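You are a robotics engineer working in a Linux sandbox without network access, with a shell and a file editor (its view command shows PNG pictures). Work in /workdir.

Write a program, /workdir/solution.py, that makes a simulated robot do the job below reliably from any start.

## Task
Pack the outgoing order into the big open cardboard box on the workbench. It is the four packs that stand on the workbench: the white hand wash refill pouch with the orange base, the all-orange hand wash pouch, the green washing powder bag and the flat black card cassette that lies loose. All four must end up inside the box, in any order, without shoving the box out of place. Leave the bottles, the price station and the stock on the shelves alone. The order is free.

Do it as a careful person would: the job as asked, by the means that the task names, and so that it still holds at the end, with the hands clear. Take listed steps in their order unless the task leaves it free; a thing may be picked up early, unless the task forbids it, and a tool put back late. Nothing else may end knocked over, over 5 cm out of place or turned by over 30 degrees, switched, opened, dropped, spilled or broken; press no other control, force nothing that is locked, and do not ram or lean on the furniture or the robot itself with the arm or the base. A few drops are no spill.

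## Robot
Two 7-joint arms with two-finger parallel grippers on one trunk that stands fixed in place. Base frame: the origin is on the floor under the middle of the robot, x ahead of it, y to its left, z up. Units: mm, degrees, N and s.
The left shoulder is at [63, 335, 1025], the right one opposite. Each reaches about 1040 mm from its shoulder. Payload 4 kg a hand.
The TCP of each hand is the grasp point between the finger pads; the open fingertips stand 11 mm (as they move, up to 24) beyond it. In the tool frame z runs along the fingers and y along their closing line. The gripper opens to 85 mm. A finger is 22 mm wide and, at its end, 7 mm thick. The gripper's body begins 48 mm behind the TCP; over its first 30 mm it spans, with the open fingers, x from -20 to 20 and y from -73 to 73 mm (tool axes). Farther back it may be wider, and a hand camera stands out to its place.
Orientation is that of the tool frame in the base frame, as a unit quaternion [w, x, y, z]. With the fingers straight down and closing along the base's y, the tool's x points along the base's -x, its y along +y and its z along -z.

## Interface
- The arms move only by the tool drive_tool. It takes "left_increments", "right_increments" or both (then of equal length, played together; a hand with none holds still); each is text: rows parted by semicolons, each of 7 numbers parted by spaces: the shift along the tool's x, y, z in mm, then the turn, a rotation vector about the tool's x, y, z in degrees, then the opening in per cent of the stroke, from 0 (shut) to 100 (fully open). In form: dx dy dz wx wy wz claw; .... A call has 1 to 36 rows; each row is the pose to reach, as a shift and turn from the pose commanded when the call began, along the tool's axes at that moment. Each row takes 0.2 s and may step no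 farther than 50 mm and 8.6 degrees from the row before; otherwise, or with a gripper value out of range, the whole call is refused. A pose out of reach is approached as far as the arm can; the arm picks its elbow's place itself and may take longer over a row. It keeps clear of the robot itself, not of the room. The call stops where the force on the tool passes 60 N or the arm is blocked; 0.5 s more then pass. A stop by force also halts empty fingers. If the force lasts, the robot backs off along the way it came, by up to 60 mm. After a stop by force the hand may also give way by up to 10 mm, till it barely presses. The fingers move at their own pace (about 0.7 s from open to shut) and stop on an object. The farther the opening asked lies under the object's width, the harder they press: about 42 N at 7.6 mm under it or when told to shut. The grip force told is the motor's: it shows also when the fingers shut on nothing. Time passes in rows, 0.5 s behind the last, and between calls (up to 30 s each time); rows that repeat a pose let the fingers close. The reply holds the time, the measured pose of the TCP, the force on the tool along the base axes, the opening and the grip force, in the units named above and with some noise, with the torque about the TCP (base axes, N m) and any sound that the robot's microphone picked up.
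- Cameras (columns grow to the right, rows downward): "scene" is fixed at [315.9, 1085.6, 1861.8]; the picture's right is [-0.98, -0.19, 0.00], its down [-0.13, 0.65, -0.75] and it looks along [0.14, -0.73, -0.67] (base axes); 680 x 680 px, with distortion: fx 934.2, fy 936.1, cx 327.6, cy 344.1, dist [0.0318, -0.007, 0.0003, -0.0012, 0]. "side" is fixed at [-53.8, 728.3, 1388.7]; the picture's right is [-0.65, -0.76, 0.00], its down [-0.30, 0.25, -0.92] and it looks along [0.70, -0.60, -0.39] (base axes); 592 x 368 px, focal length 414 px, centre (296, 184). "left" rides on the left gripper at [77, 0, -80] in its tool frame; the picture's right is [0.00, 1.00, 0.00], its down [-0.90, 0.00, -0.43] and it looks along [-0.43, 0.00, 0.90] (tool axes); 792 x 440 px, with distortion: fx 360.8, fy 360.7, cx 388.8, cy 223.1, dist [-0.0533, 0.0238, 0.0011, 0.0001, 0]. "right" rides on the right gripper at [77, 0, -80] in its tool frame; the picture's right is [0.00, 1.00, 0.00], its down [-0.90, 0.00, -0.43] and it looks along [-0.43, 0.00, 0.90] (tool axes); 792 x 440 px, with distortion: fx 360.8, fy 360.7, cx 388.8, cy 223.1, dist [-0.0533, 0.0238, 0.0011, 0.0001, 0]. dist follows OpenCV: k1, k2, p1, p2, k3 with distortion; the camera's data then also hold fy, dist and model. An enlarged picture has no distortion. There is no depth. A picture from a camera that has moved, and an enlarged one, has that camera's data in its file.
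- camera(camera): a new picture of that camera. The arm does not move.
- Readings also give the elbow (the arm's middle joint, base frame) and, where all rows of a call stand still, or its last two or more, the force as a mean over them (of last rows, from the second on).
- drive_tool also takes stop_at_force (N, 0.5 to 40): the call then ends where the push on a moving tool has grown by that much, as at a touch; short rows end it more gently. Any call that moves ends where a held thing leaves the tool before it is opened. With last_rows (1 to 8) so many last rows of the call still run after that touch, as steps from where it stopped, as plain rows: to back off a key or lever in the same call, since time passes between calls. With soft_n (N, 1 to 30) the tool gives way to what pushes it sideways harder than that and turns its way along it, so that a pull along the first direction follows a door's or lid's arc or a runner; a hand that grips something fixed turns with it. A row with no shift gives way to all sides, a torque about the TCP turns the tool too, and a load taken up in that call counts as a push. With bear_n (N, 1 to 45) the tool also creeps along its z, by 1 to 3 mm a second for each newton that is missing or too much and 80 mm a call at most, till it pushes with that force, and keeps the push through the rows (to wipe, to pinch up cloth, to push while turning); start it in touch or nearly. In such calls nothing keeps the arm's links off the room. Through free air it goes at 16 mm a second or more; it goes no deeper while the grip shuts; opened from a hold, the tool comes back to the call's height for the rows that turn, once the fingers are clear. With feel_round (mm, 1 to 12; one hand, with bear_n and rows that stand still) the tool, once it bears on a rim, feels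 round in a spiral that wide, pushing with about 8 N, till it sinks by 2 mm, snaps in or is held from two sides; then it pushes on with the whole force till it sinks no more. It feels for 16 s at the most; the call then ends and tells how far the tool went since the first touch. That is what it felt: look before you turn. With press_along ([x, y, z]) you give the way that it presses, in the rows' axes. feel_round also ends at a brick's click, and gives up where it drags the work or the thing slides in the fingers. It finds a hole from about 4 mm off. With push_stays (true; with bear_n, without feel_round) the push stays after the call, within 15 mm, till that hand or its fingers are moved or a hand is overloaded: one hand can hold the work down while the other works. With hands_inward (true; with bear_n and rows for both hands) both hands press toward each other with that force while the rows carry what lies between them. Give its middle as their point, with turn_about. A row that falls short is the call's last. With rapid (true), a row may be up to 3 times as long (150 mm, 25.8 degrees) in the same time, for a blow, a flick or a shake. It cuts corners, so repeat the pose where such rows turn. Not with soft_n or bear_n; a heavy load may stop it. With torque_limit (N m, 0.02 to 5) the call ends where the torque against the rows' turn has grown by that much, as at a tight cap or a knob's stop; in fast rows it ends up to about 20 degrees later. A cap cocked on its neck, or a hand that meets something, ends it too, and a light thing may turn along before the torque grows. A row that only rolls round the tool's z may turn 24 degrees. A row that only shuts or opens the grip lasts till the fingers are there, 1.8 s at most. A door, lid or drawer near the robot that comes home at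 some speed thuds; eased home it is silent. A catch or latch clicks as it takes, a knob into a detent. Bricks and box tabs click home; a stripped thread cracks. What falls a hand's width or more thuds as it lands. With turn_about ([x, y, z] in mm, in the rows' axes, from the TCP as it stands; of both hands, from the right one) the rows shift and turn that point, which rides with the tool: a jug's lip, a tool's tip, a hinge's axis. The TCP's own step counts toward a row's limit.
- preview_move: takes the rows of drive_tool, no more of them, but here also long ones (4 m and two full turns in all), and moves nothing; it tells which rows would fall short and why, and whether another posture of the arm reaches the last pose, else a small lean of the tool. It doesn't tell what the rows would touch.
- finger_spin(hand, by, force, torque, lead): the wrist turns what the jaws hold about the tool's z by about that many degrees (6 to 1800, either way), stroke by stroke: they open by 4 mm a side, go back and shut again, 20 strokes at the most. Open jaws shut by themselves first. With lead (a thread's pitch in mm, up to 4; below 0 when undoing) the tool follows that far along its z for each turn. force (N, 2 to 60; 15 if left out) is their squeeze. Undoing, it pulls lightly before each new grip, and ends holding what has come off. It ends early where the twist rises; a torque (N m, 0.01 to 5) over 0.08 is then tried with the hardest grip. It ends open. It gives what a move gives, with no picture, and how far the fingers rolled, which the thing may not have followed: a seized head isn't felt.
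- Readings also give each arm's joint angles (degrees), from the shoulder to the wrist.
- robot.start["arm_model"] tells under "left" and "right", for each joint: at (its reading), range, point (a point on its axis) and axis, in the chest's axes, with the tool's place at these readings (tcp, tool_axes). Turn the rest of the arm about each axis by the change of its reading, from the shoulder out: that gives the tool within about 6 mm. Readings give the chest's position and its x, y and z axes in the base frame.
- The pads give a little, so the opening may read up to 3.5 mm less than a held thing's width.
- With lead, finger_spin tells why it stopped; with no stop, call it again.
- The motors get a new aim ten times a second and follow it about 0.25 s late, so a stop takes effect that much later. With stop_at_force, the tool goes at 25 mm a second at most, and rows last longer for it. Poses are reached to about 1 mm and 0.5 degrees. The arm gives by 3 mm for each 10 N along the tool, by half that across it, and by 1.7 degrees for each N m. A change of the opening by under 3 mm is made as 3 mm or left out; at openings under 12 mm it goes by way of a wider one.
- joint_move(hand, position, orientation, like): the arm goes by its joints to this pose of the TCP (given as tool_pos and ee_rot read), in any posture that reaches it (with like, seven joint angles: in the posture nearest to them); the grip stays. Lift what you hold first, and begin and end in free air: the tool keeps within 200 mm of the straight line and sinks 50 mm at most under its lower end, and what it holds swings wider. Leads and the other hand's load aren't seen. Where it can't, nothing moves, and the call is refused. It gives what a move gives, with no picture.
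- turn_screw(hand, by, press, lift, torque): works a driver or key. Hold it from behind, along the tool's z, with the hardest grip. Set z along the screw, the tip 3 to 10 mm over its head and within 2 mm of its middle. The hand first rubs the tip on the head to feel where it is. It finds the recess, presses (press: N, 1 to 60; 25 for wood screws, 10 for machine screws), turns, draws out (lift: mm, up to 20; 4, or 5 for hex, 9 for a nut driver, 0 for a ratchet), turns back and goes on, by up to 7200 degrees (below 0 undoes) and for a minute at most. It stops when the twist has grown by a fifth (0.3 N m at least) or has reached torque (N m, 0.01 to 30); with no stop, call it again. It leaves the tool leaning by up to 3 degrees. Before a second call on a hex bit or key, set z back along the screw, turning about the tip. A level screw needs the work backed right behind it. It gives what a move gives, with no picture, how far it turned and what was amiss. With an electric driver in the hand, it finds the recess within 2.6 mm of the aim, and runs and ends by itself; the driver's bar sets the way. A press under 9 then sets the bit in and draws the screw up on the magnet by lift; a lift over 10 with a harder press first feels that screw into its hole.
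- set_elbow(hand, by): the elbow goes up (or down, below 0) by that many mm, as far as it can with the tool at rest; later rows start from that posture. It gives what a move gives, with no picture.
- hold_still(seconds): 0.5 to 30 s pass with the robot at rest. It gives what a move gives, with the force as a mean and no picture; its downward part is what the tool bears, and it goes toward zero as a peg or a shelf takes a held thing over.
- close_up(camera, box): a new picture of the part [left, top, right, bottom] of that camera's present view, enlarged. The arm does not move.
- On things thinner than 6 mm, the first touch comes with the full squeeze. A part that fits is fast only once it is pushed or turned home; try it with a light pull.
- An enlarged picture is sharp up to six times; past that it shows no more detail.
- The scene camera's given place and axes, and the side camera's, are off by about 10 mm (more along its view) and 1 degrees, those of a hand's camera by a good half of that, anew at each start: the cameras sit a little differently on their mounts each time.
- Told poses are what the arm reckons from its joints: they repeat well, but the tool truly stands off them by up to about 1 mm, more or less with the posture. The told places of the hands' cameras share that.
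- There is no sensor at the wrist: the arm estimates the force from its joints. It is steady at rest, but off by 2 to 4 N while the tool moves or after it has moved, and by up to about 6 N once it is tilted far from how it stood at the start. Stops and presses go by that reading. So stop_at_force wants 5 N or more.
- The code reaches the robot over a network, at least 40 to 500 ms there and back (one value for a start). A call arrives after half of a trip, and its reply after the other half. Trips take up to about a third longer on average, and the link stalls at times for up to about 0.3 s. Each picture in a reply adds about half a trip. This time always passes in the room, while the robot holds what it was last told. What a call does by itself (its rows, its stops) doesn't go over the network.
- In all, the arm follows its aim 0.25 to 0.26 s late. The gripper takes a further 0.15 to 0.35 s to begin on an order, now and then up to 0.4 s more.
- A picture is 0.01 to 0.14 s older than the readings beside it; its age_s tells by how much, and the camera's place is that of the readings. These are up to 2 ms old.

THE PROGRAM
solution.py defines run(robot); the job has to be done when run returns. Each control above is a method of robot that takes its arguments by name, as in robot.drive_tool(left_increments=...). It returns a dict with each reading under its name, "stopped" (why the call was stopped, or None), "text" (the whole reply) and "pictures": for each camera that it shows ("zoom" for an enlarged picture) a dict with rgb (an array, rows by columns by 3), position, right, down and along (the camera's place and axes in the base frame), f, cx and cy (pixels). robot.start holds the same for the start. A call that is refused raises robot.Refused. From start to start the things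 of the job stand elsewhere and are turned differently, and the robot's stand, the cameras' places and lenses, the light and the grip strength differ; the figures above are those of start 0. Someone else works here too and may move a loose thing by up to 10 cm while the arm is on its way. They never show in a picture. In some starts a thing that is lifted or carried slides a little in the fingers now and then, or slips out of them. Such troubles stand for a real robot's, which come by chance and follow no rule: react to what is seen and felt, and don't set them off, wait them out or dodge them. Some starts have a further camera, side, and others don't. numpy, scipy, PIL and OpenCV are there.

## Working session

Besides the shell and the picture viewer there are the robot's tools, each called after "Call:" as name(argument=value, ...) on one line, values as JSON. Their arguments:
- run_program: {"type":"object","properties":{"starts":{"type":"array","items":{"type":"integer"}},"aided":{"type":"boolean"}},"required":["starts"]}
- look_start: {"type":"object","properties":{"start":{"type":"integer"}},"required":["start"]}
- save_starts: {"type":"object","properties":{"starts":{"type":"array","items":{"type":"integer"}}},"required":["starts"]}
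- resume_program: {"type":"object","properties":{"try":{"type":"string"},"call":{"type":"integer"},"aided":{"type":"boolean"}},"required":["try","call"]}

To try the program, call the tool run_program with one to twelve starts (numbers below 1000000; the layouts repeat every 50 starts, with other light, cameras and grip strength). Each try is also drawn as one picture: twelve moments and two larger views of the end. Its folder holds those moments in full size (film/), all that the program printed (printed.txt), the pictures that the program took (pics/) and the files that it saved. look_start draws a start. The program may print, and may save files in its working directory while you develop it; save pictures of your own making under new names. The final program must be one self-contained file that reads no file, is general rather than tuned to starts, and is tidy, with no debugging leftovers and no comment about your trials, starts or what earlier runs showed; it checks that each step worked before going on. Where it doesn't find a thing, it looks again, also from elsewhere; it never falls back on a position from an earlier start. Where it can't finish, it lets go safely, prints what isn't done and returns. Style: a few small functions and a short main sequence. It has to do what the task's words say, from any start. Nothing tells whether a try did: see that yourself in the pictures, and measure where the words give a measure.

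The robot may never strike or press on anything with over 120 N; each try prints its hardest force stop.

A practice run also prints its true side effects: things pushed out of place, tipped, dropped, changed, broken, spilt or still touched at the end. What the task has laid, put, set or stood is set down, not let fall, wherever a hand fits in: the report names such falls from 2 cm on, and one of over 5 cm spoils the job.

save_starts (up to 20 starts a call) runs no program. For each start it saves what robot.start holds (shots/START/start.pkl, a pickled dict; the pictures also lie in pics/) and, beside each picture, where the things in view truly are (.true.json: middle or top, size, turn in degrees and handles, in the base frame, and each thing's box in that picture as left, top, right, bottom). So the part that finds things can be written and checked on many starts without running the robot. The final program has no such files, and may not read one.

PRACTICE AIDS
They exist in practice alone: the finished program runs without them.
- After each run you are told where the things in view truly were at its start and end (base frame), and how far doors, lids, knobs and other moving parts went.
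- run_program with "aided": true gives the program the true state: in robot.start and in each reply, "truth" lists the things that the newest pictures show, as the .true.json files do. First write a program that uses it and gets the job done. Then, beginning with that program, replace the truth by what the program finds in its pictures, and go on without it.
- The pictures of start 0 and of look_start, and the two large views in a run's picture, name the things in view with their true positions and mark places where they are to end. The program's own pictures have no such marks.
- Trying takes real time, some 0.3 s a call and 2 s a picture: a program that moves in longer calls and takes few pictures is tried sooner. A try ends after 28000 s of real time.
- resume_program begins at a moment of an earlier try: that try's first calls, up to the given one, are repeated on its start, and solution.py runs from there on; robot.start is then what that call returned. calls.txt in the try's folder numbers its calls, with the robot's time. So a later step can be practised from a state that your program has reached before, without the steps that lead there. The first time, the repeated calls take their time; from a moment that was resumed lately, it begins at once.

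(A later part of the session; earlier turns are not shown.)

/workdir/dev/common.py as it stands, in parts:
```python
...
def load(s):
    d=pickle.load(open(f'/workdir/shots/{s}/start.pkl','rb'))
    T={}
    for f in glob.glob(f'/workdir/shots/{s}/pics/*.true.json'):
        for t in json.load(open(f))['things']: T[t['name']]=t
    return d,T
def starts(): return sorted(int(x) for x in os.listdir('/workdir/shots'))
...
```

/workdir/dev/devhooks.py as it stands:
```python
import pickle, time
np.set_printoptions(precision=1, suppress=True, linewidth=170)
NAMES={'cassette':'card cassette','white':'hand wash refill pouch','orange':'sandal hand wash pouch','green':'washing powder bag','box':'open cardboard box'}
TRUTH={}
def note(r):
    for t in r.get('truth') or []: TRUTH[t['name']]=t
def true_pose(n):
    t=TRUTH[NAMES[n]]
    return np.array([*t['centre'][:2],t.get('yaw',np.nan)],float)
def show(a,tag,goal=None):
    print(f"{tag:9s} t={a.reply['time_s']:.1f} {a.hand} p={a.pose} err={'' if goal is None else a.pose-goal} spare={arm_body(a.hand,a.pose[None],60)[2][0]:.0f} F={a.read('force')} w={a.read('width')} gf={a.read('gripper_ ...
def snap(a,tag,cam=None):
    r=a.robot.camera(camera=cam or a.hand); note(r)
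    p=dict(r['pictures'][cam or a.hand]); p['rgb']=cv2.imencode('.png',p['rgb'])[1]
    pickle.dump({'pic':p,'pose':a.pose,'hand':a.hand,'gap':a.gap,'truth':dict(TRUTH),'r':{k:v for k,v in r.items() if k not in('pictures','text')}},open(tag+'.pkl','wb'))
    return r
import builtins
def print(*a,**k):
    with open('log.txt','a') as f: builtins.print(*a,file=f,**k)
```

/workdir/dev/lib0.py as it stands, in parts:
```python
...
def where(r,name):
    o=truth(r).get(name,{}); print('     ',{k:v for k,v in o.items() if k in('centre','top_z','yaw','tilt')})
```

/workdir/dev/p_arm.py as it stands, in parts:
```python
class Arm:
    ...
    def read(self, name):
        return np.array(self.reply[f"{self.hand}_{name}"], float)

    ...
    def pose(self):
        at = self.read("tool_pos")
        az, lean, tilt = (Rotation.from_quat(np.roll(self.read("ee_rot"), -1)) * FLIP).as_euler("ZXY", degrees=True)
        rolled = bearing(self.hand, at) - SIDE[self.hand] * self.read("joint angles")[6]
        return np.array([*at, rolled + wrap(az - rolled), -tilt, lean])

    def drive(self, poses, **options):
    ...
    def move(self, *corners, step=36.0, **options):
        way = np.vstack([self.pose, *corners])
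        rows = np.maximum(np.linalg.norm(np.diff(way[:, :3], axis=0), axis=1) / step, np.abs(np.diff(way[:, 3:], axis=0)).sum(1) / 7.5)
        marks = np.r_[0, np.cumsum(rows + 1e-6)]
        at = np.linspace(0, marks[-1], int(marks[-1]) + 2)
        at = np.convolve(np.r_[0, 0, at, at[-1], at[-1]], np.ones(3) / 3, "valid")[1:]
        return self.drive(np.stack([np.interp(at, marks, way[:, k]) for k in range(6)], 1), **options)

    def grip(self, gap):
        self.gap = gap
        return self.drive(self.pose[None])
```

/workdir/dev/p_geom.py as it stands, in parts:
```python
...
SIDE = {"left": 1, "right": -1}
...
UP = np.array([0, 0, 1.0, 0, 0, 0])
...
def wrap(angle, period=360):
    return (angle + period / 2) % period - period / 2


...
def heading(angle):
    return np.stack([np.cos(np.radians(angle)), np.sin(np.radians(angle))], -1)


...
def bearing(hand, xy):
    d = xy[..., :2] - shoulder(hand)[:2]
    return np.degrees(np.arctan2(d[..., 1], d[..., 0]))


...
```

View /workdir/dev/out/v2.png

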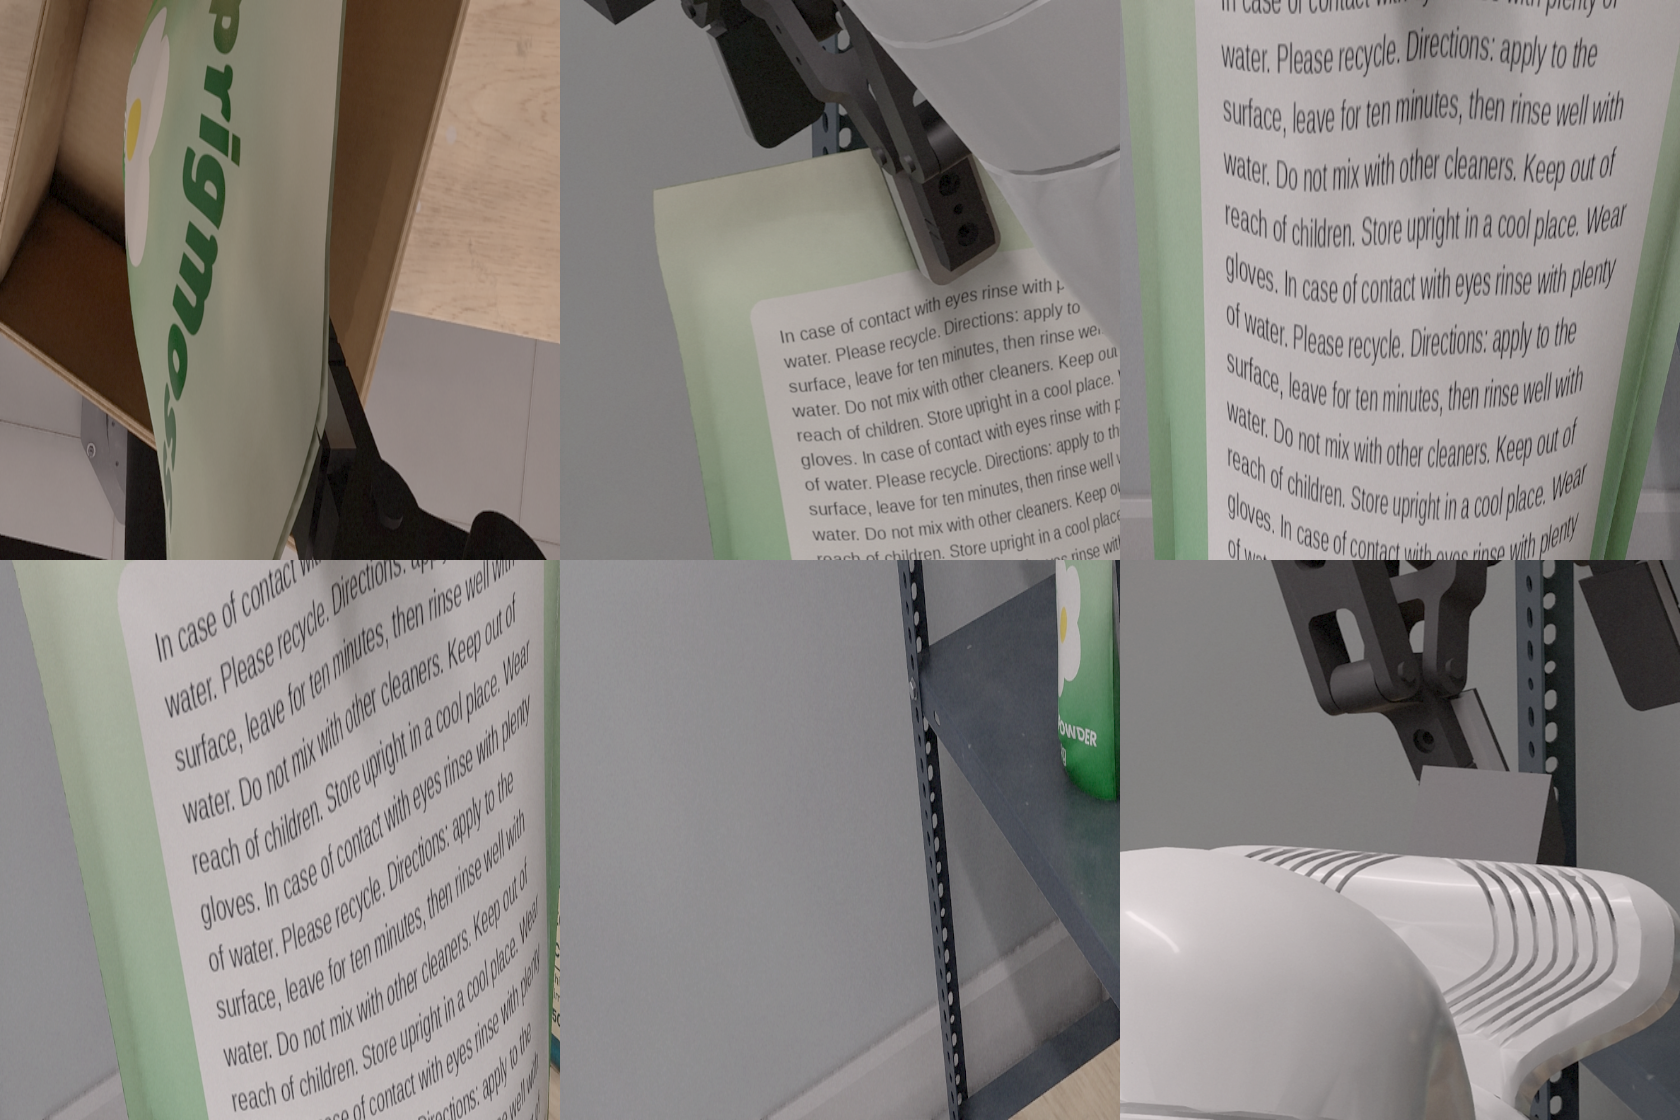

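```bash
cd /workdir/dev; cat > e7.py <<'E'
def look(a):
    r=a.robot.camera(camera=a.hand); note(r); return r
def run(robot):
    note(robot.start)
    rng=np.random.default_rng(int(abs(robot.start['left_tool_pos'][0]*10)))
    a=Arm(robot,'left')
    a.move(np.array([500,450,1320,10,38,0.])); look(a)
    g=true_pose('green'); home=g.copy()
    for cyc in range(14):
        depth=rng.choice([8,18,30,40]); tilt=rng.choice([5.,22]) if depth<35 else 5.
        out=bearing('left',g); az=out+wrap(g[2]-out,180)
        lean=12*heading(out-az)[1]
        along=rng.choice([0,15.])
        G=np.r_[g[:2]+along*heading(az),980-depth,az,tilt,lean]; G[:2]-=heading(az+90)*lean*.45
        a.gap=60
        a.move(G+75*UP,G,step=25); f0=a.read('force')[2]; a.grip(0); w=a.read('width'); gf=a.read('gripper_force')
        D=G.copy(); D[:2]+=home[:2]-g[:2]
        S=G+60*UP+[-40,0,0,10,4,0]; 
        ok=a.move(G+50*UP,S,S+[0,-20,0,-20,-8,0],D+50*UP,step=25)
        if not ok:
            print('CYC',depth,tilt,along,'gf',gf,'LOST',a.reply['stopped']); a.gap=60; a.move(G+120*UP); look(a)
        else:
            look(a); t=tr('green'); rel=t['centre'][2]+110-a.pose[2]; w2=a.read('width')
            D[2]=a.pose[2]-(t['centre'][2]-870)-3
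            a.move(D,step=10); a.grip(50); a.move(D+25*UP,step=12); F=a.read('force')[2]-f0
            tried=[]
            while F<-5 and len(tried)<6:
                s=rng.choice(['twist','tilt','lean','deep','open','shake']); tried.append(str(s))
                if s=='twist': a.move(D+8*UP,D+8*UP+[0,0,0,20,0,0],D+8*UP+[0,0,0,-20,0,0],D+8*UP)
                if s=='tilt': a.move(D,D+[0,0,0,0,15,0],D+[0,0,0,0,-15,0],D)
                if s=='lean': a.move(D,D+[0,0,0,0,0,15],D+[0,0,0,0,0,-15],D)
                if s=='deep': a.move(D-22*UP,D,step=10)
                if s=='open': a.move(D); a.grip(85); a.grip(50)
                if s=='shake': a.drive(np.array([D+10*UP+np.r_[heading(az+90)*12*(-1)**k,0,0,0,0] for k in range(6)]+[D+10*UP]))
                a.move(D+25*UP,step=12); F=a.read('force')[2]-f0
            print('CYC',depth,tilt,along,'gf',gf,'w',w,w2,'rel',round(rel),'F',round(F),'SNAG' if tried else '',*tried)
            if F<-5: return
            a.move(D+110*UP); look(a)
        t=TRUTH[NAMES['green']]
        if abs(t['centre'][2]-870)>6: print('FELL',t); return
        n=true_pose('green'); g=np.where(np.isnan(n),g,n)
E
cat p_geom.py p_plan.py p_arm.py devhooks.py e7.py > ../solution.py; python - <<'E'
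from common import *
for s in starts():
    d,T=load(s); 
    if NAMES['green'] in T: print(s,T[NAMES['green']]['centre'][:2],end='; ')
E
```

```text
0 [611.0, 484.0]; 1 [600.0, 228.0]; 2 [802.0, 382.0]; 3 [626.0, 483.0]; 4 [721.0, 436.0]; 5 [620.0, 498.0]; 6 [669.0, 506.0]; 7 [742.0, 537.0]; 8 [646.0, 460.0]; 9 [733.0, 340.0]; 10 [849.0, 420.0]; 11 [712.0, 386.0]; 12 [672.0, 420.0]; 13 [668.0, 438.0]; 14 [818.0, 470.0]; 15 [814.0, 363.0]; 16 [671.0, 458.0]; 17 [872.0, 393.0]; 18 [804.0, 363.0]; 19 [809.0, 429.0]; 20 [735.0, 421.0]; 21 [759.0, 318.0]; 22 [698.0, 508.0]; 23 [823.0, 412.0]; 24 [706.0, 439.0]; 25 [643.0, 473.0]; 26 [790.0, 498.0]; 27 [773.0, 486.0]; 28 [691.0, 414.0]; 29 [776.0, 399.0]; 30 [704.0, 283.0]; 31 [544.0, 418.0]; 32 [778.0, 392.0]; 33 [698.0, 381.0]; 34 [881.0, 380.0]; 35 [868.0, 515.0]; 36 [754.0, 442.0]; 37 [779.0, 443.0]; 38 [720.0, 556.0]; 39 [844.0, 511.0]; 
```

Call:
run_program(starts=[3,4,5,6,8,11,12,13,16,20,24,25], aided=true)

```text
start 3: the program crashed; ended at 18 s after 6 calls; force stops 0; side effects: powder is still touched; picture: runs/022_start3/film.png
truly, at the start (base frame, mm): card cassette middle [435.0, 428.0, 775.0], turned 97.0 degrees; open cardboard box middle [506.0, 86.0, 880.0], turned 80.0 degrees; sandal hand wash pouch middle [418.0, -382.0, 872.0], turned -173.0 degrees; washing powder bag middle [626.0, 483.0, 870.0], turned 80.0 degrees; hand wash refill pouch middle [724.0, -340.0, 872.0], turned 143.0 degrees
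truly, at the end (base frame, mm): card cassette middle [435.0, 428.0, 775.0], turned 97.0 degrees; open cardboard box middle [506.0, 86.0, 880.0], turned 80.0 degrees; sandal hand wash pouch middle [418.0, -382.0, 872.0], turned -173.0 degrees; washing powder bag middle [634.0, 489.0, 910.0]; hand wash refill pouch middle [724.0, -340.0, 872.0], turned 143.0 degrees; bottle cap middle [909.0, 486.0, 970.0], turned -80.0 degrees; bottle cap middle [920.0, 370.0, 942.0], turned -110.0 degrees; toilet cleaner bottle middle [910.0, 480.0, 861.0], turned -80.0 degrees; disinfectant bottle middle [920.0, 370.0, 853.0], turned -110.0 degrees
Traceback (most recent call last):
  File "solution.py", line 359, in run
    look(a); t=tr('green'); rel=t['centre'][2]+110-a.pose[2]; w2=a.read('width')
               ^^
NameError: name 'tr' is not defined. Did you mean: 'str'?

start 4: the program crashed; ended at 21 s after 6 calls; force stops 0; side effects: powder is still touched; picture: runs/022_start4/film.png
truly, at the start (base frame, mm): card cassette middle [522.0, 434.0, 775.0], turned 174.0 degrees; open cardboard box middle [580.0, 140.0, 880.0], turned 179.0 degrees; sandal hand wash pouch middle [449.0, -298.0, 872.0], turned -117.0 degrees; washing powder bag middle [721.0, 436.0, 870.0], turned 180.0 degrees; hand wash refill pouch middle [522.0, -492.0, 872.0], turned -79.0 degrees
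truly, at the end (base frame, mm): card cassette middle [522.0, 434.0, 775.0], turned 174.0 degrees; open cardboard box middle [580.0, 140.0, 880.0], turned 179.0 degrees; sandal hand wash pouch middle [449.0, -298.0, 872.0], turned -117.0 degrees; washing powder bag middle [725.0, 438.0, 914.0]; hand wash refill pouch middle [522.0, -492.0, 872.0], turned -79.0 degrees; bottle cap middle [909.0, 486.0, 970.0], turned -80.0 degrees; bottle cap middle [920.0, 370.0, 942.0], turned -110.0 degrees; toilet cleaner bottle middle [910.0, 480.0, 861.0], turned -80.0 degrees; disinfectant bottle middle [920.0, 370.0, 853.0], turned -110.0 degrees; left workbench drawer middle [582.0, 275.0, 638.0], slid to 0.0 (shut 0.0, open 475.0); floor cleaner price card middle [1097.0, 254.0, 1183.0], turned -90.0 degrees
truly, parts that move: left workbench drawer slides from 0 (shut) to 475 (open) mm: 0 at the start, 0 to 0 on the way, 0 at the end
Traceback (most recent call last):
  File "solution.py", line 359, in run
    look(a); t=tr('green'); rel=t['centre'][2]+110-a.pose[2]; w2=a.read('width')
               ^^
NameError: name 'tr' is not defined. Did you mean: 'str'?

start 5: the program crashed; ended at 17 s after 6 calls; force stops 0; side effects: powder is still touched; picture: runs/022_start5/film.png
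truly, at the start (base frame, mm): card cassette middle [446.0, 403.0, 775.0], turned 53.0 degrees; open cardboard box middle [810.0, 41.0, 880.0], turned 145.0 degrees; sandal hand wash pouch middle [481.0, -309.0, 872.0], turned 143.0 degrees; washing powder bag middle [620.0, 498.0, 870.0], turned 95.0 degrees; hand wash refill pouch middle [751.0, -395.0, 872.0], turned 75.0 degrees
truly, at the end (base frame, mm): card cassette middle [446.0, 403.0, 775.0], turned 53.0 degrees; open cardboard box middle [810.0, 41.0, 880.0], turned 145.0 degrees; sandal hand wash pouch middle [481.0, -309.0, 872.0], turned 143.0 degrees; washing powder bag middle [621.0, 517.0, 902.0]; hand wash refill pouch middle [751.0, -395.0, 872.0], turned 75.0 degrees; bottle cap middle [909.0, 486.0, 970.0], turned -80.0 degrees; bottle cap middle [920.0, 370.0, 942.0], turned -110.0 degrees; toilet cleaner bottle middle [910.0, 480.0, 861.0], turned -80.0 degrees; disinfectant bottle middle [920.0, 370.0, 853.0], turned -110.0 degrees
Traceback (most recent call last):
  File "solution.py", line 359, in run
    look(a); t=tr('green'); rel=t['centre'][2]+110-a.pose[2]; w2=a.read('width')
               ^^
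NameError: name 'tr' is not defined. Did you mean: 'str'?

start 6: the program crashed; ended at 17 s after 6 calls; force stops 0; side effects: powder is still touched; picture: runs/022_start6/film.png
truly, at the start (base frame, mm): card cassette middle [456.0, 290.0, 775.0], turned -36.0 degrees; open cardboard box middle [785.0, 60.0, 880.0], turned -114.0 degrees; sandal hand wash pouch middle [427.0, -189.0, 872.0], turned 136.0 degrees; washing powder bag middle [669.0, 506.0, 870.0], turned 159.0 degrees; hand wash refill pouch middle [731.0, -352.0, 872.0], turned 57.0 degrees
truly, at the end (base frame, mm): card cassette middle [456.0, 290.0, 775.0], turned -36.0 degrees; open cardboard box middle [785.0, 60.0, 880.0], turned -114.0 degrees; sandal hand wash pouch middle [427.0, -189.0, 872.0], turned 136.0 degrees; washing powder bag middle [690.0, 500.0, 891.0]; hand wash refill pouch middle [731.0, -352.0, 872.0], turned 57.0 degrees; bottle cap middle [909.0, 486.0, 970.0], turned -80.0 degrees; bottle cap middle [920.0, 370.0, 942.0], turned -110.0 degrees; toilet cleaner bottle middle [910.0, 480.0, 861.0], turned -80.0 degrees; disinfectant bottle middle [920.0, 370.0, 853.0], turned -110.0 degrees
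Traceback (most recent call last):
  File "solution.py", line 359, in run
    look(a); t=tr('green'); rel=t['centre'][2]+110-a.pose[2]; w2=a.read('width')
               ^^
NameError: name 'tr' is not defined. Did you mean: 'str'?

start 8: the program crashed; ended at 19 s after 6 calls; force stops 0; side effects: none; picture: runs/022_start8/film.png
truly, at the start (base frame, mm): card cassette middle [442.0, 297.0, 775.0], turned 110.0 degrees; open cardboard box middle [869.0, 80.0, 880.0], turned -97.0 degrees; sandal hand wash pouch middle [482.0, -403.0, 872.0], turned 117.0 degrees; washing powder bag middle [646.0, 460.0, 870.0], turned -68.0 degrees; hand wash refill pouch middle [577.0, -217.0, 872.0], turned 58.0 degrees
truly, at the end (base frame, mm): card cassette middle [442.0, 297.0, 775.0], turned 110.0 degrees; open cardboard box middle [869.0, 80.0, 880.0], turned -97.0 degrees; sandal hand wash pouch middle [482.0, -403.0, 872.0], turned 117.0 degrees; washing powder bag middle [647.0, 450.0, 886.0]; hand wash refill pouch middle [577.0, -217.0, 872.0], turned 58.0 degrees; bottle cap middle [909.0, 486.0, 970.0], turned -80.0 degrees; bottle cap middle [920.0, 370.0, 942.0], turned -110.0 degrees; toilet cleaner bottle middle [910.0, 480.0, 861.0], turned -80.0 degrees; disinfectant bottle middle [920.0, 370.0, 853.0], turned -110.0 degrees; left workbench drawer middle [582.0, 275.0, 638.0], slid to 0.0 (shut 0.0, open 475.0)
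truly, parts that move: left workbench drawer slides from 0 (shut) to 475 (open) mm: 0 at the start, 0 to 0 on the way, 0 at the end
Traceback (most recent call last):
  File "solution.py", line 359, in run
    look(a); t=tr('green'); rel=t['centre'][2]+110-a.pose[2]; w2=a.read('width')
               ^^
NameError: name 'tr' is not defined. Did you mean: 'str'?

start 11: the program crashed; ended at 17 s after 6 calls; force stops 0; side effects: powder is still touched; picture: runs/022_start11/film.png
truly, at the start (base frame, mm): card cassette middle [495.0, 254.0, 775.0], turned -106.0 degrees; open cardboard box middle [790.0, -15.0, 880.0], turned -11.0 degrees; sandal hand wash pouch middle [563.0, -397.0, 872.0], turned 158.0 degrees; washing powder bag middle [712.0, 386.0, 870.0], turned 76.0 degrees; hand wash refill pouch middle [782.0, -390.0, 872.0], turned -116.0 degrees
truly, at the end (base frame, mm): card cassette middle [495.0, 254.0, 775.0], turned -106.0 degrees; open cardboard box middle [790.0, -15.0, 880.0], turned -11.0 degrees; sandal hand wash pouch middle [563.0, -397.0, 872.0], turned 158.0 degrees; washing powder bag middle [713.0, 387.0, 915.0]; hand wash refill pouch middle [782.0, -390.0, 872.0], turned -116.0 degrees; bottle cap middle [970.0, 370.0, 942.0], turned -110.0 degrees; bottle cap middle [959.0, 486.0, 970.0], turned -80.0 degrees; disinfectant bottle middle [970.0, 370.0, 853.0], turned -110.0 degrees; toilet cleaner bottle middle [960.0, 480.0, 861.0], turned -80.0 degrees; left workbench drawer middle [632.0, 275.0, 638.0], slid to 0.0 (shut 0.0, open 475.0)
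truly, parts that move: left workbench drawer slides from 0 (shut) to 475 (open) mm: 0 at the start, 0 to 0 on the way, 0 at the end
Traceback (most recent call last):
  File "solution.py", line 359, in run
    look(a); t=tr('green'); rel=t['centre'][2]+110-a.pose[2]; w2=a.read('width')
               ^^
NameError: name 'tr' is not defined. Did you mean: 'str'?

start 12: the program crashed; ended at 21 s after 6 calls; force stops 0; side effects: powder is still touched; picture: runs/022_start12/film.png
truly, at the start (base frame, mm): card cassette middle [518.0, 485.0, 775.0], turned -58.0 degrees; open cardboard box middle [616.0, 9.0, 880.0], turned -90.0 degrees; sandal hand wash pouch middle [539.0, -466.0, 872.0], turned 65.0 degrees; washing powder bag middle [672.0, 420.0, 870.0], turned -93.0 degrees; hand wash refill pouch middle [762.0, -338.0, 872.0], turned -85.0 degrees
truly, at the end (base frame, mm): card cassette middle [518.0, 485.0, 775.0], turned -58.0 degrees; open cardboard box middle [616.0, 9.0, 880.0], turned -90.0 degrees; sandal hand wash pouch middle [539.0, -466.0, 872.0], turned 65.0 degrees; washing powder bag middle [673.0, 424.0, 915.0]; hand wash refill pouch middle [762.0, -338.0, 872.0], turned -85.0 degrees; bottle cap middle [970.0, 420.0, 942.0], turned -110.0 degrees; bottle cap middle [959.0, 536.0, 970.0], turned -80.0 degrees; disinfectant bottle middle [970.0, 420.0, 853.0], turned -110.0 degrees; toilet cleaner bottle middle [960.0, 530.0, 861.0], turned -80.0 degrees; left workbench drawer middle [632.0, 325.0, 638.0], slid to 0.0 (shut 0.0, open 475.0)
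truly, parts that move: left workbench drawer slides from 0 (shut) to 475 (open) mm: 0 at the start, 0 to 0 on the way, 0 at the end
Traceback (most recent call last):
  File "solution.py", line 359, in run
    look(a); t=tr('green'); rel=t['centre'][2]+110-a.pose[2]; w2=a.read('width')
               ^^
NameError: name 'tr' is not defined. Did you mean: 'str'?

start 13: the program crashed; ended at 18 s after 6 calls; force stops 0; side effects: powder is still touched; picture: runs/022_start13/film.png
truly, at the start (base frame, mm): card cassette middle [485.0, 456.0, 775.0], turned 177.0 degrees; open cardboard box middle [587.0, 94.0, 880.0], turned 22.0 degrees; sandal hand wash pouch middle [629.0, -208.0, 872.0], turned -173.0 degrees; washing powder bag middle [668.0, 438.0, 870.0], turned -124.0 degrees; hand wash refill pouch middle [509.0, -402.0, 872.0], turned 119.0 degrees
truly, at the end (base frame, mm): card cassette middle [485.0, 456.0, 775.0], turned 177.0 degrees; open cardboard box middle [587.0, 94.0, 880.0], turned 22.0 degrees; sandal hand wash pouch middle [629.0, -208.0, 872.0], turned -173.0 degrees; washing powder bag middle [671.0, 443.0, 919.0]; hand wash refill pouch middle [509.0, -402.0, 872.0], turned 119.0 degrees; bottle cap middle [959.0, 486.0, 970.0], turned -80.0 degrees; bottle cap middle [970.0, 370.0, 942.0], turned -110.0 degrees; toilet cleaner bottle middle [960.0, 480.0, 861.0], turned -80.0 degrees; disinfectant bottle middle [970.0, 370.0, 853.0], turned -110.0 degrees; left workbench drawer middle [632.0, 275.0, 638.0], slid to 0.0 (shut 0.0, open 475.0)
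truly, parts that move: left workbench drawer slides from 0 (shut) to 475 (open) mm: 0 at the start, 0 to 0 on the way, 0 at the end
Traceback (most recent call last):
  File "solution.py", line 359, in run
    look(a); t=tr('green'); rel=t['centre'][2]+110-a.pose[2]; w2=a.read('width')
               ^^
NameError: name 'tr' is not defined. Did you mean: 'str'?

start 16: the program crashed; ended at 18 s after 6 calls; force stops 0; side effects: powder is still touched; picture: runs/022_start16/film.png
truly, at the start (base frame, mm): card cassette middle [456.0, 467.0, 775.0], turned 102.0 degrees; open cardboard box middle [702.0, 57.0, 880.0], turned 40.0 degrees; sandal hand wash pouch middle [544.0, -368.0, 872.0], turned -108.0 degrees; washing powder bag middle [671.0, 458.0, 870.0], turned 61.0 degrees; hand wash refill pouch middle [721.0, -342.0, 872.0], turned 160.0 degrees
truly, at the end (base frame, mm): card cassette middle [456.0, 467.0, 775.0], turned 102.0 degrees; open cardboard box middle [702.0, 57.0, 880.0], turned 40.0 degrees; sandal hand wash pouch middle [544.0, -368.0, 872.0], turned -108.0 degrees; washing powder bag middle [671.0, 461.0, 917.0]; hand wash refill pouch middle [721.0, -342.0, 872.0], turned 160.0 degrees; bottle cap middle [909.0, 486.0, 970.0], turned -80.0 degrees; bottle cap middle [920.0, 370.0, 942.0], turned -110.0 degrees; toilet cleaner bottle middle [910.0, 480.0, 861.0], turned -80.0 degrees; disinfectant bottle middle [920.0, 370.0, 853.0], turned -110.0 degrees; left workbench drawer middle [582.0, 275.0, 638.0], slid to 0.0 (shut 0.0, open 475.0)
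truly, parts that move: left workbench drawer slides from 0 (shut) to 475 (open) mm: 0 at the start, 0 to 0 on the way, 0 at the end
Traceback (most recent call last):
  File "solution.py", line 359, in run
    look(a); t=tr('green'); rel=t['centre'][2]+110-a.pose[2]; w2=a.read('width')
               ^^
NameError: name 'tr' is not defined. Did you mean: 'str'?

start 20: the program crashed; ended at 18 s after 6 calls; force stops 0; side effects: powder is still touched; picture: runs/022_start20/film.png
truly, at the start (base frame, mm): card cassette middle [786.0, 282.0, 775.0], turned 179.0 degrees; open cardboard box middle [653.0, -109.0, 880.0], turned 81.0 degrees; sandal hand wash pouch middle [763.0, -459.0, 872.0], turned 77.0 degrees; washing powder bag middle [735.0, 421.0, 870.0], turned 160.0 degrees; hand wash refill pouch middle [583.0, -519.0, 872.0], turned 0.0 degrees
truly, at the end (base frame, mm): card cassette middle [786.0, 282.0, 775.0], turned 179.0 degrees; open cardboard box middle [653.0, -109.0, 880.0], turned 81.0 degrees; sandal hand wash pouch middle [763.0, -459.0, 872.0], turned 77.0 degrees; washing powder bag middle [740.0, 418.0, 907.0]; hand wash refill pouch middle [583.0, -519.0, 872.0], turned 0.0 degrees; bottle cap middle [1009.0, 436.0, 970.0], turned -80.0 degrees; bottle cap middle [1020.0, 320.0, 942.0], turned -110.0 degrees; toilet cleaner bottle middle [1010.0, 430.0, 861.0], turned -80.0 degrees; disinfectant bottle middle [1020.0, 320.0, 853.0], turned -110.0 degrees; left workbench drawer middle [682.0, 225.0, 638.0], slid to 0.0 (shut 0.0, open 475.0)
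truly, parts that move: left workbench drawer slides from 0 (shut) to 475 (open) mm: 0 at the start, 0 to 0 on the way, 0 at the end
Traceback (most recent call last):
  File "solution.py", line 359, in run
    look(a); t=tr('green'); rel=t['centre'][2]+110-a.pose[2]; w2=a.read('width')
               ^^
NameError: name 'tr' is not defined. Did you mean: 'str'?

start 24: the program crashed; ended at 17 s after 6 calls; force stops 0; side effects: powder is still touched; picture: runs/022_start24/film.png
truly, at the start (base frame, mm): card cassette middle [499.0, 223.0, 775.0], turned -75.0 degrees; open cardboard box middle [912.0, 29.0, 880.0], turned -157.0 degrees; sandal hand wash pouch middle [510.0, -260.0, 872.0], turned -179.0 degrees; washing powder bag middle [706.0, 439.0, 870.0], turned -42.0 degrees; hand wash refill pouch middle [596.0, -384.0, 872.0], turned 134.0 degrees
truly, at the end (base frame, mm): card cassette middle [499.0, 223.0, 775.0], turned -75.0 degrees; open cardboard box middle [912.0, 29.0, 880.0], turned -157.0 degrees; sandal hand wash pouch middle [510.0, -260.0, 872.0], turned -179.0 degrees; washing powder bag middle [709.0, 434.0, 914.0]; hand wash refill pouch middle [596.0, -384.0, 872.0], turned 134.0 degrees; bottle cap middle [1009.0, 486.0, 970.0], turned -80.0 degrees; bottle cap middle [1020.0, 370.0, 942.0], turned -110.0 degrees; toilet cleaner bottle middle [1010.0, 480.0, 861.0], turned -80.0 degrees; disinfectant bottle middle [1020.0, 370.0, 853.0], turned -110.0 degrees; left workbench drawer middle [682.0, 275.0, 638.0], slid to 0.0 (shut 0.0, open 475.0)
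truly, parts that move: left workbench drawer slides from 0 (shut) to 475 (open) mm: 0 at the start, 0 to 0 on the way, 0 at the end
Traceback (most recent call last):
  File "solution.py", line 359, in run
    look(a); t=tr('green'); rel=t['centre'][2]+110-a.pose[2]; w2=a.read('width')
               ^^
NameError: name 'tr' is not defined. Did you mean: 'str'?

start 25: the program crashed; ended at 17 s after 6 calls; force stops 0; side effects: powder is still touched; picture: runs/022_start25/film.png
truly, at the start (base frame, mm): card cassette middle [482.0, 478.0, 775.0], turned -88.0 degrees; open cardboard box middle [497.0, 115.0, 880.0], turned -92.0 degrees; sandal hand wash pouch middle [427.0, -517.0, 872.0], turned 2.0 degrees; washing powder bag middle [643.0, 473.0, 870.0], turned -17.0 degrees; hand wash refill pouch middle [571.0, -322.0, 872.0], turned -148.0 degrees
truly, at the end (base frame, mm): card cassette middle [482.0, 478.0, 775.0], turned -88.0 degrees; open cardboard box middle [497.0, 115.0, 880.0], turned -92.0 degrees; sandal hand wash pouch middle [427.0, -517.0, 872.0], turned 2.0 degrees; washing powder bag middle [638.0, 473.0, 914.0]; hand wash refill pouch middle [571.0, -322.0, 872.0], turned -148.0 degrees; bottle cap middle [909.0, 486.0, 970.0], turned -80.0 degrees; bottle cap middle [920.0, 370.0, 942.0], turned -110.0 degrees; toilet cleaner bottle middle [910.0, 480.0, 861.0], turned -80.0 degrees; disinfectant bottle middle [920.0, 370.0, 853.0], turned -110.0 degrees
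Traceback (most recent call last):
  File "solution.py", line 359, in run
    look(a); t=tr('green'); rel=t['centre'][2]+110-a.pose[2]; w2=a.read('width')
               ^^
NameError: name 'tr' is not defined. Did you mean: 'str'?
```

```bash
cd /workdir/dev; cat >> devhooks.py <<'E'
def tr(n):
    t=TRUTH[NAMES[n]]; return {k:v for k,v in t.items() if k in('centre','yaw','tilt','top_z','foot_top_z')}
def look(a):
    r=a.robot.camera(camera=a.hand); note(r); return r
def guard(f):
    def run(robot):
        try: f(robot)
        except Exception:
            import traceback; print(traceback.format_exc())
    return run
E
sed -i '1,2d' e7.py; sed -i 's/^def run(robot):/@guard\ndef run(robot):/' e7.py; cat p_geom.py p_plan.py p_arm.py devhooks.py e7.py > ../solution.py
```

```text
(no output)
```

Call:
run_program(starts=[6,11], aided=true)

```text
start 6: the program ran to its end; ended at 142 s after 74 calls; force stops 0; side effects: powder was dropped, not set down; washing powder bag was let fall 8 cm into its place; picture: runs/023_start6/film.png
truly, at the start (base frame, mm): card cassette middle [456.0, 290.0, 775.0], turned -36.0 degrees; open cardboard box middle [785.0, 60.0, 880.0], turned -114.0 degrees; sandal hand wash pouch middle [427.0, -189.0, 872.0], turned 136.0 degrees; washing powder bag middle [669.0, 506.0, 870.0], turned 159.0 degrees; hand wash refill pouch middle [731.0, -352.0, 872.0], turned 57.0 degrees
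truly, at the end (base frame, mm): card cassette middle [456.0, 290.0, 775.0], turned -36.0 degrees; open cardboard box middle [785.0, 60.0, 880.0], turned -114.0 degrees; sandal hand wash pouch middle [427.0, -189.0, 872.0], turned 136.0 degrees; washing powder bag middle [687.0, 520.0, 948.0]; hand wash refill pouch middle [731.0, -352.0, 872.0], turned 57.0 degrees; bottle cap middle [909.0, 486.0, 970.0], turned -80.0 degrees; bottle cap middle [920.0, 370.0, 942.0], turned -110.0 degrees; toilet cleaner bottle middle [910.0, 480.0, 861.0], turned -80.0 degrees; disinfectant bottle middle [920.0, 370.0, 853.0], turned -110.0 degrees

start 11: the program ran to its end; ended at 222 s after 130 calls; force stops 0; side effects: none; picture: runs/023_start11/film.png
truly, at the start (base frame, mm): card cassette middle [495.0, 254.0, 775.0], turned -106.0 degrees; open cardboard box middle [790.0, -15.0, 880.0], turned -11.0 degrees; sandal hand wash pouch middle [563.0, -397.0, 872.0], turned 158.0 degrees; washing powder bag middle [712.0, 386.0, 870.0], turned 76.0 degrees; hand wash refill pouch middle [782.0, -390.0, 872.0], turned -116.0 degrees
truly, at the end (base frame, mm): card cassette middle [495.0, 254.0, 775.0], turned -106.0 degrees; open cardboard box middle [790.0, -15.0, 880.0], turned -11.0 degrees; sandal hand wash pouch middle [563.0, -397.0, 872.0], turned 158.0 degrees; washing powder bag middle [710.0, 393.0, 869.0]; hand wash refill pouch middle [782.0, -390.0, 872.0], turned -116.0 degrees; bottle cap middle [959.0, 486.0, 970.0], turned -80.0 degrees; bottle cap middle [970.0, 370.0, 942.0], turned -110.0 degrees; disinfectant bottle middle [970.0, 370.0, 853.0], turned -110.0 degrees; toilet cleaner bottle middle [960.0, 480.0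, 861.0], turned -80.0 degrees
truly, parts that move: left workbench drawer slides from 0 (shut) to 475 (open) mm: 0 at the start, 0 to 0 on the way, 0 at the end
```

```bash
cd /workdir/runs; cat 023_*/log.txt | cut -c1-160
```

```text
CYC 30 5.0 0.0 gf 37.2 w 1.4 1.4 rel 25 F -2 
CYC 40 5.0 15.0 gf 38.5 w 2.9 1.4 rel 38 F 2 SNAG deep
CYC 8 22.0 15.0 gf 37.3 w 1.4 1.4 rel -7 F 0 
CYC 8 5.0 15.0 gf 39.0 w 2.2 1.4 rel -5 F 0 
CYC 8 22.0 0.0 gf 37.2 w 1.4 1.4 rel 0 F -1 
CYC 8 22.0 0.0 gf 38.4 w 1.4 1.1 rel 7 F -1 
CYC 40 5.0 0.0 gf 40.0 w 4.0 4.0 rel 40 F 0 
CYC 18 5.0 15.0 gf 37.1 w 1.4 1.4 rel 10 F -1 
CYC 8 22.0 0.0 gf 37.8 w 2.2 1.1 rel 6 F -2 
CYC 8 5.0 15.0 gf 35.7 w 1.1 1.4 rel -5 F 1 
CYC 8 22.0 0.0 gf 38.3 w 1.4 1.1 rel 7 F 0 
CYC 8 22.0 0.0 gf 37.4 w 2.2 1.4 rel 0 F 0 
CYC 18 5.0 15.0 gf 36.9 w 1.4 1.4 rel 10 F -1 
CYC 18 5.0 0.0 gf 37.7 w 1.4 1.4 rel 9 F 0 
CYC 8 22.0 15.0 gf 37.3 w 1.5 1.5 rel -3 F -2 
CYC 40 5.0 15.0 gf 37.4 w 1.5 2.8 rel 28 F -2 
CYC 40 5.0 15.0 gf 37.6 w 1.5 3.6 rel 28 F -1 
CYC 40 5.0 15.0 gf 37.3 w 1.5 2.4 rel 29 F -2 
CYC 30 5.0 0.0 gf 37.5 w 1.5 1.3 rel 20 F -1 
CYC 40 5.0 0.0 gf 40.6 w 4.3 4.1 rel 35 F 0 
CYC 40 5.0 0.0 gf 40.8 w 4.3 2.4 rel 28 F -1 
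CYC 40 5.0 0.0 gf 41.1 w 4.3 4.3 rel 34 F -4 
FELL {'name': 'washing powder bag', 'centre': [684.0, 521.0, 947.0], 'corners': [[757.0, 512.0, 847.0], [595.0, 559.0, 1042.0], [594.0, 556.0, 1042.0], [745.0, 
```

```bash
cd /workdir/dev; cat > e8.py <<'E'
ORDER='deep tilt twist lean slide side shake'.split()
@guard
def run(robot):
    hand=min(SIDE,key=lambda h:robot.start[h+'_tool_pos'][2])
    a=Arm(robot,hand); a.gap=50; show(a,'st')
    D=a.pose-34*UP; az=D[3]
    for s in ORDER:
        a.move(D,step=12)
        if s=='twist': a.move(D+[0,0,0,25,0,0],D+[0,0,0,-25,0,0],D)
        if s=='tilt': a.move(D+[0,0,0,0,15,0],D+[0,0,0,0,-25,0],D)
        if s=='lean': a.move(D+[0,0,0,0,0,20],D+[0,0,0,0,0,-20],D)
        if s=='deep': a.move(D-28*UP,step=10); show(a,'pushed')
        if s=='slide': a.move(D+np.r_[heading(az)*25,0,0,0,0],D-np.r_[heading(az)*25,0,0,0,0],D,step=15)
        if s=='side': a.move(D+np.r_[heading(az+90)*20,0,0,0,0],D-np.r_[heading(az+90)*20,0,0,0,0],D,step=15)
        if s=='shake': a.drive(np.array([D+(30+10*(-1)**k)*UP for k in range(8)]+[D+30*UP]))
        a.move(D+38*UP,step=12); look(a); print(s,a.read('force'),tr('green'))
        if a.read('force')[2]>-4: break
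E
cat p_geom.py p_plan.py p_arm.py devhooks.py e8.py > ../solution.py
```

```text
(no output)
```

Call:
resume_program(try="020_start17", call=62, aided=true)

```text
start 17: the program ran to its end; ended at 141 s after 4 calls; force stops 0; side effects: none; picture: runs/024_start17/film.png
truly, at the start (base frame, mm): card cassette middle [528.0, 446.0, 775.0], turned -17.0 degrees; open cardboard box middle [630.0, 43.0, 880.0], turned 164.0 degrees; sandal hand wash pouch middle [546.0, -514.0, 872.0], turned -175.0 degrees; washing powder bag middle [872.0, 393.0, 870.0], turned 124.0 degrees; hand wash refill pouch middle [771.0, -278.0, 872.0], turned 142.0 degrees
truly, at the end (base frame, mm): card cassette middle [724.0, 67.0, 781.0], turned 15.0 degrees; open cardboard box middle [630.0, 43.0, 880.0], turned 164.0 degrees; sandal hand wash pouch middle [546.0, -514.0, 872.0], turned -175.0 degrees; washing powder bag middle [584.0, 109.0, 875.0]; hand wash refill pouch middle [771.0, -278.0, 872.0], turned 142.0 degrees; left workbench drawer middle [682.0, 275.0, 638.0], slid to 0.0 (shut 0.0, open 475.0)
truly, parts that move: left workbench drawer slides from 0 (shut) to 475 (open) mm: 0 at the start, 0 to 0 on the way, 0 at the end; middle workbench drawer slides from 0 (shut) to 475 (open) mm: 0 at the start, 0 to 0 on the way, 0 at the end
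```

```bash
cd /workdir/runs; cat 024_*/log.txt | cut -c1-160
```

```text
st        t=133.5 left p=[ 570.1  120.2 1008.9    5.3   20.7    3.7] err= spare=96 F=[  2.2   0.1 -10.8] w=49.5 gf=0.0 q=[ 49.6  25.6  28.9  87.    1.6  53.8 -3
pushed    t=137.5 left p=[569.  119.6 948.8   5.4  20.8   3.3] err= spare=76 F=[ 0.9 -0.4  3.1] w=50.0 gf=0.3 q=[ 48.8  29.   27.7  93.6   0.5  43.8 -31.3] stop
deep [ 1.   0.3 -0.2] {'centre': [584.0, 109.0, 875.0], 'top_z': 984.0}
```

```bash
cd /workdir/dev; cat > e7.py <<'E'
@guard
def run(robot):
    note(robot.start)
    rng=np.random.default_rng(int(abs(robot.start['left_tool_pos'][0]*10)))
    a=Arm(robot,'left')
    a.move(np.array([500,450,1320,10,38,0.])); look(a)
    g=true_pose('green'); home=g.copy()
    for cyc in range(16):
        depth=rng.choice([22,30,36]); tilt=rng.choice([12.,25]) if depth<35 else 12.
        out=bearing('left',g); az=out+wrap(g[2]-out,180)
        lean=12*heading(out-az)[1]
        along=rng.uniform(-8,8); slack=rng.choice([-1,8])
        G=np.r_[g[:2]+along*heading(az),980-depth,az,tilt,lean]; G[:2]-=heading(az+90)*lean*.45
        a.gap=60
        a.move(G+75*UP,G,step=25); f0=a.read('force')[2]; a.grip(0); w=a.read('width'); gf=a.read('gripper_force')
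        D=G.copy(); D[:2]+=home[:2]-g[:2]
        S=G+120*UP+[-60,0,0,20,4,0]; 
        ok=a.move(G+50*UP,S,S+[0,-20,0,-40,-8,0],S,D+50*UP,step=25)
        if not ok:
            print('CYC',depth,tilt,'gf',gf,'LOST',a.reply['stopped']); a.gap=60; a.move(G+120*UP); look(a)
        else:
            look(a); t=tr('green'); rel=t['centre'][2]+110-a.pose[2]; w2=a.read('width')
            D[2]=a.pose[2]-(t['centre'][2]-870)-slack
            a.move(D,step=10); a.grip(45); a.move(D+(38+slack)*UP,step=12); F=a.read('force')[2]-f0
            tried=[]
            while F<-4.5 and len(tried)<6:
                tried.append(round(F))
                a.move(D-(28-slack)*UP,step=10); tried.append(round(a.read('force')[2]-f0))
                a.move(D+(38+slack)*UP,step=12); F=a.read('force')[2]-f0
            print('CYC',depth,tilt,slack,'gf',gf,'w',w,w2,'rel',round(rel),'F',round(F),'SNAG' if tried else '',*tried)
            if F<-5: return
            a.move(D+110*UP); look(a)
        t=TRUTH[NAMES['green']]
        if abs(t['centre'][2]-870)>6: print('FELL',tr('green')); return
        n=true_pose('green'); g=np.where(np.isnan(n),g,n)
E
cat p_geom.py p_plan.py p_arm.py devhooks.py e7.py > ../solution.py
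```

```text
(no output)
```

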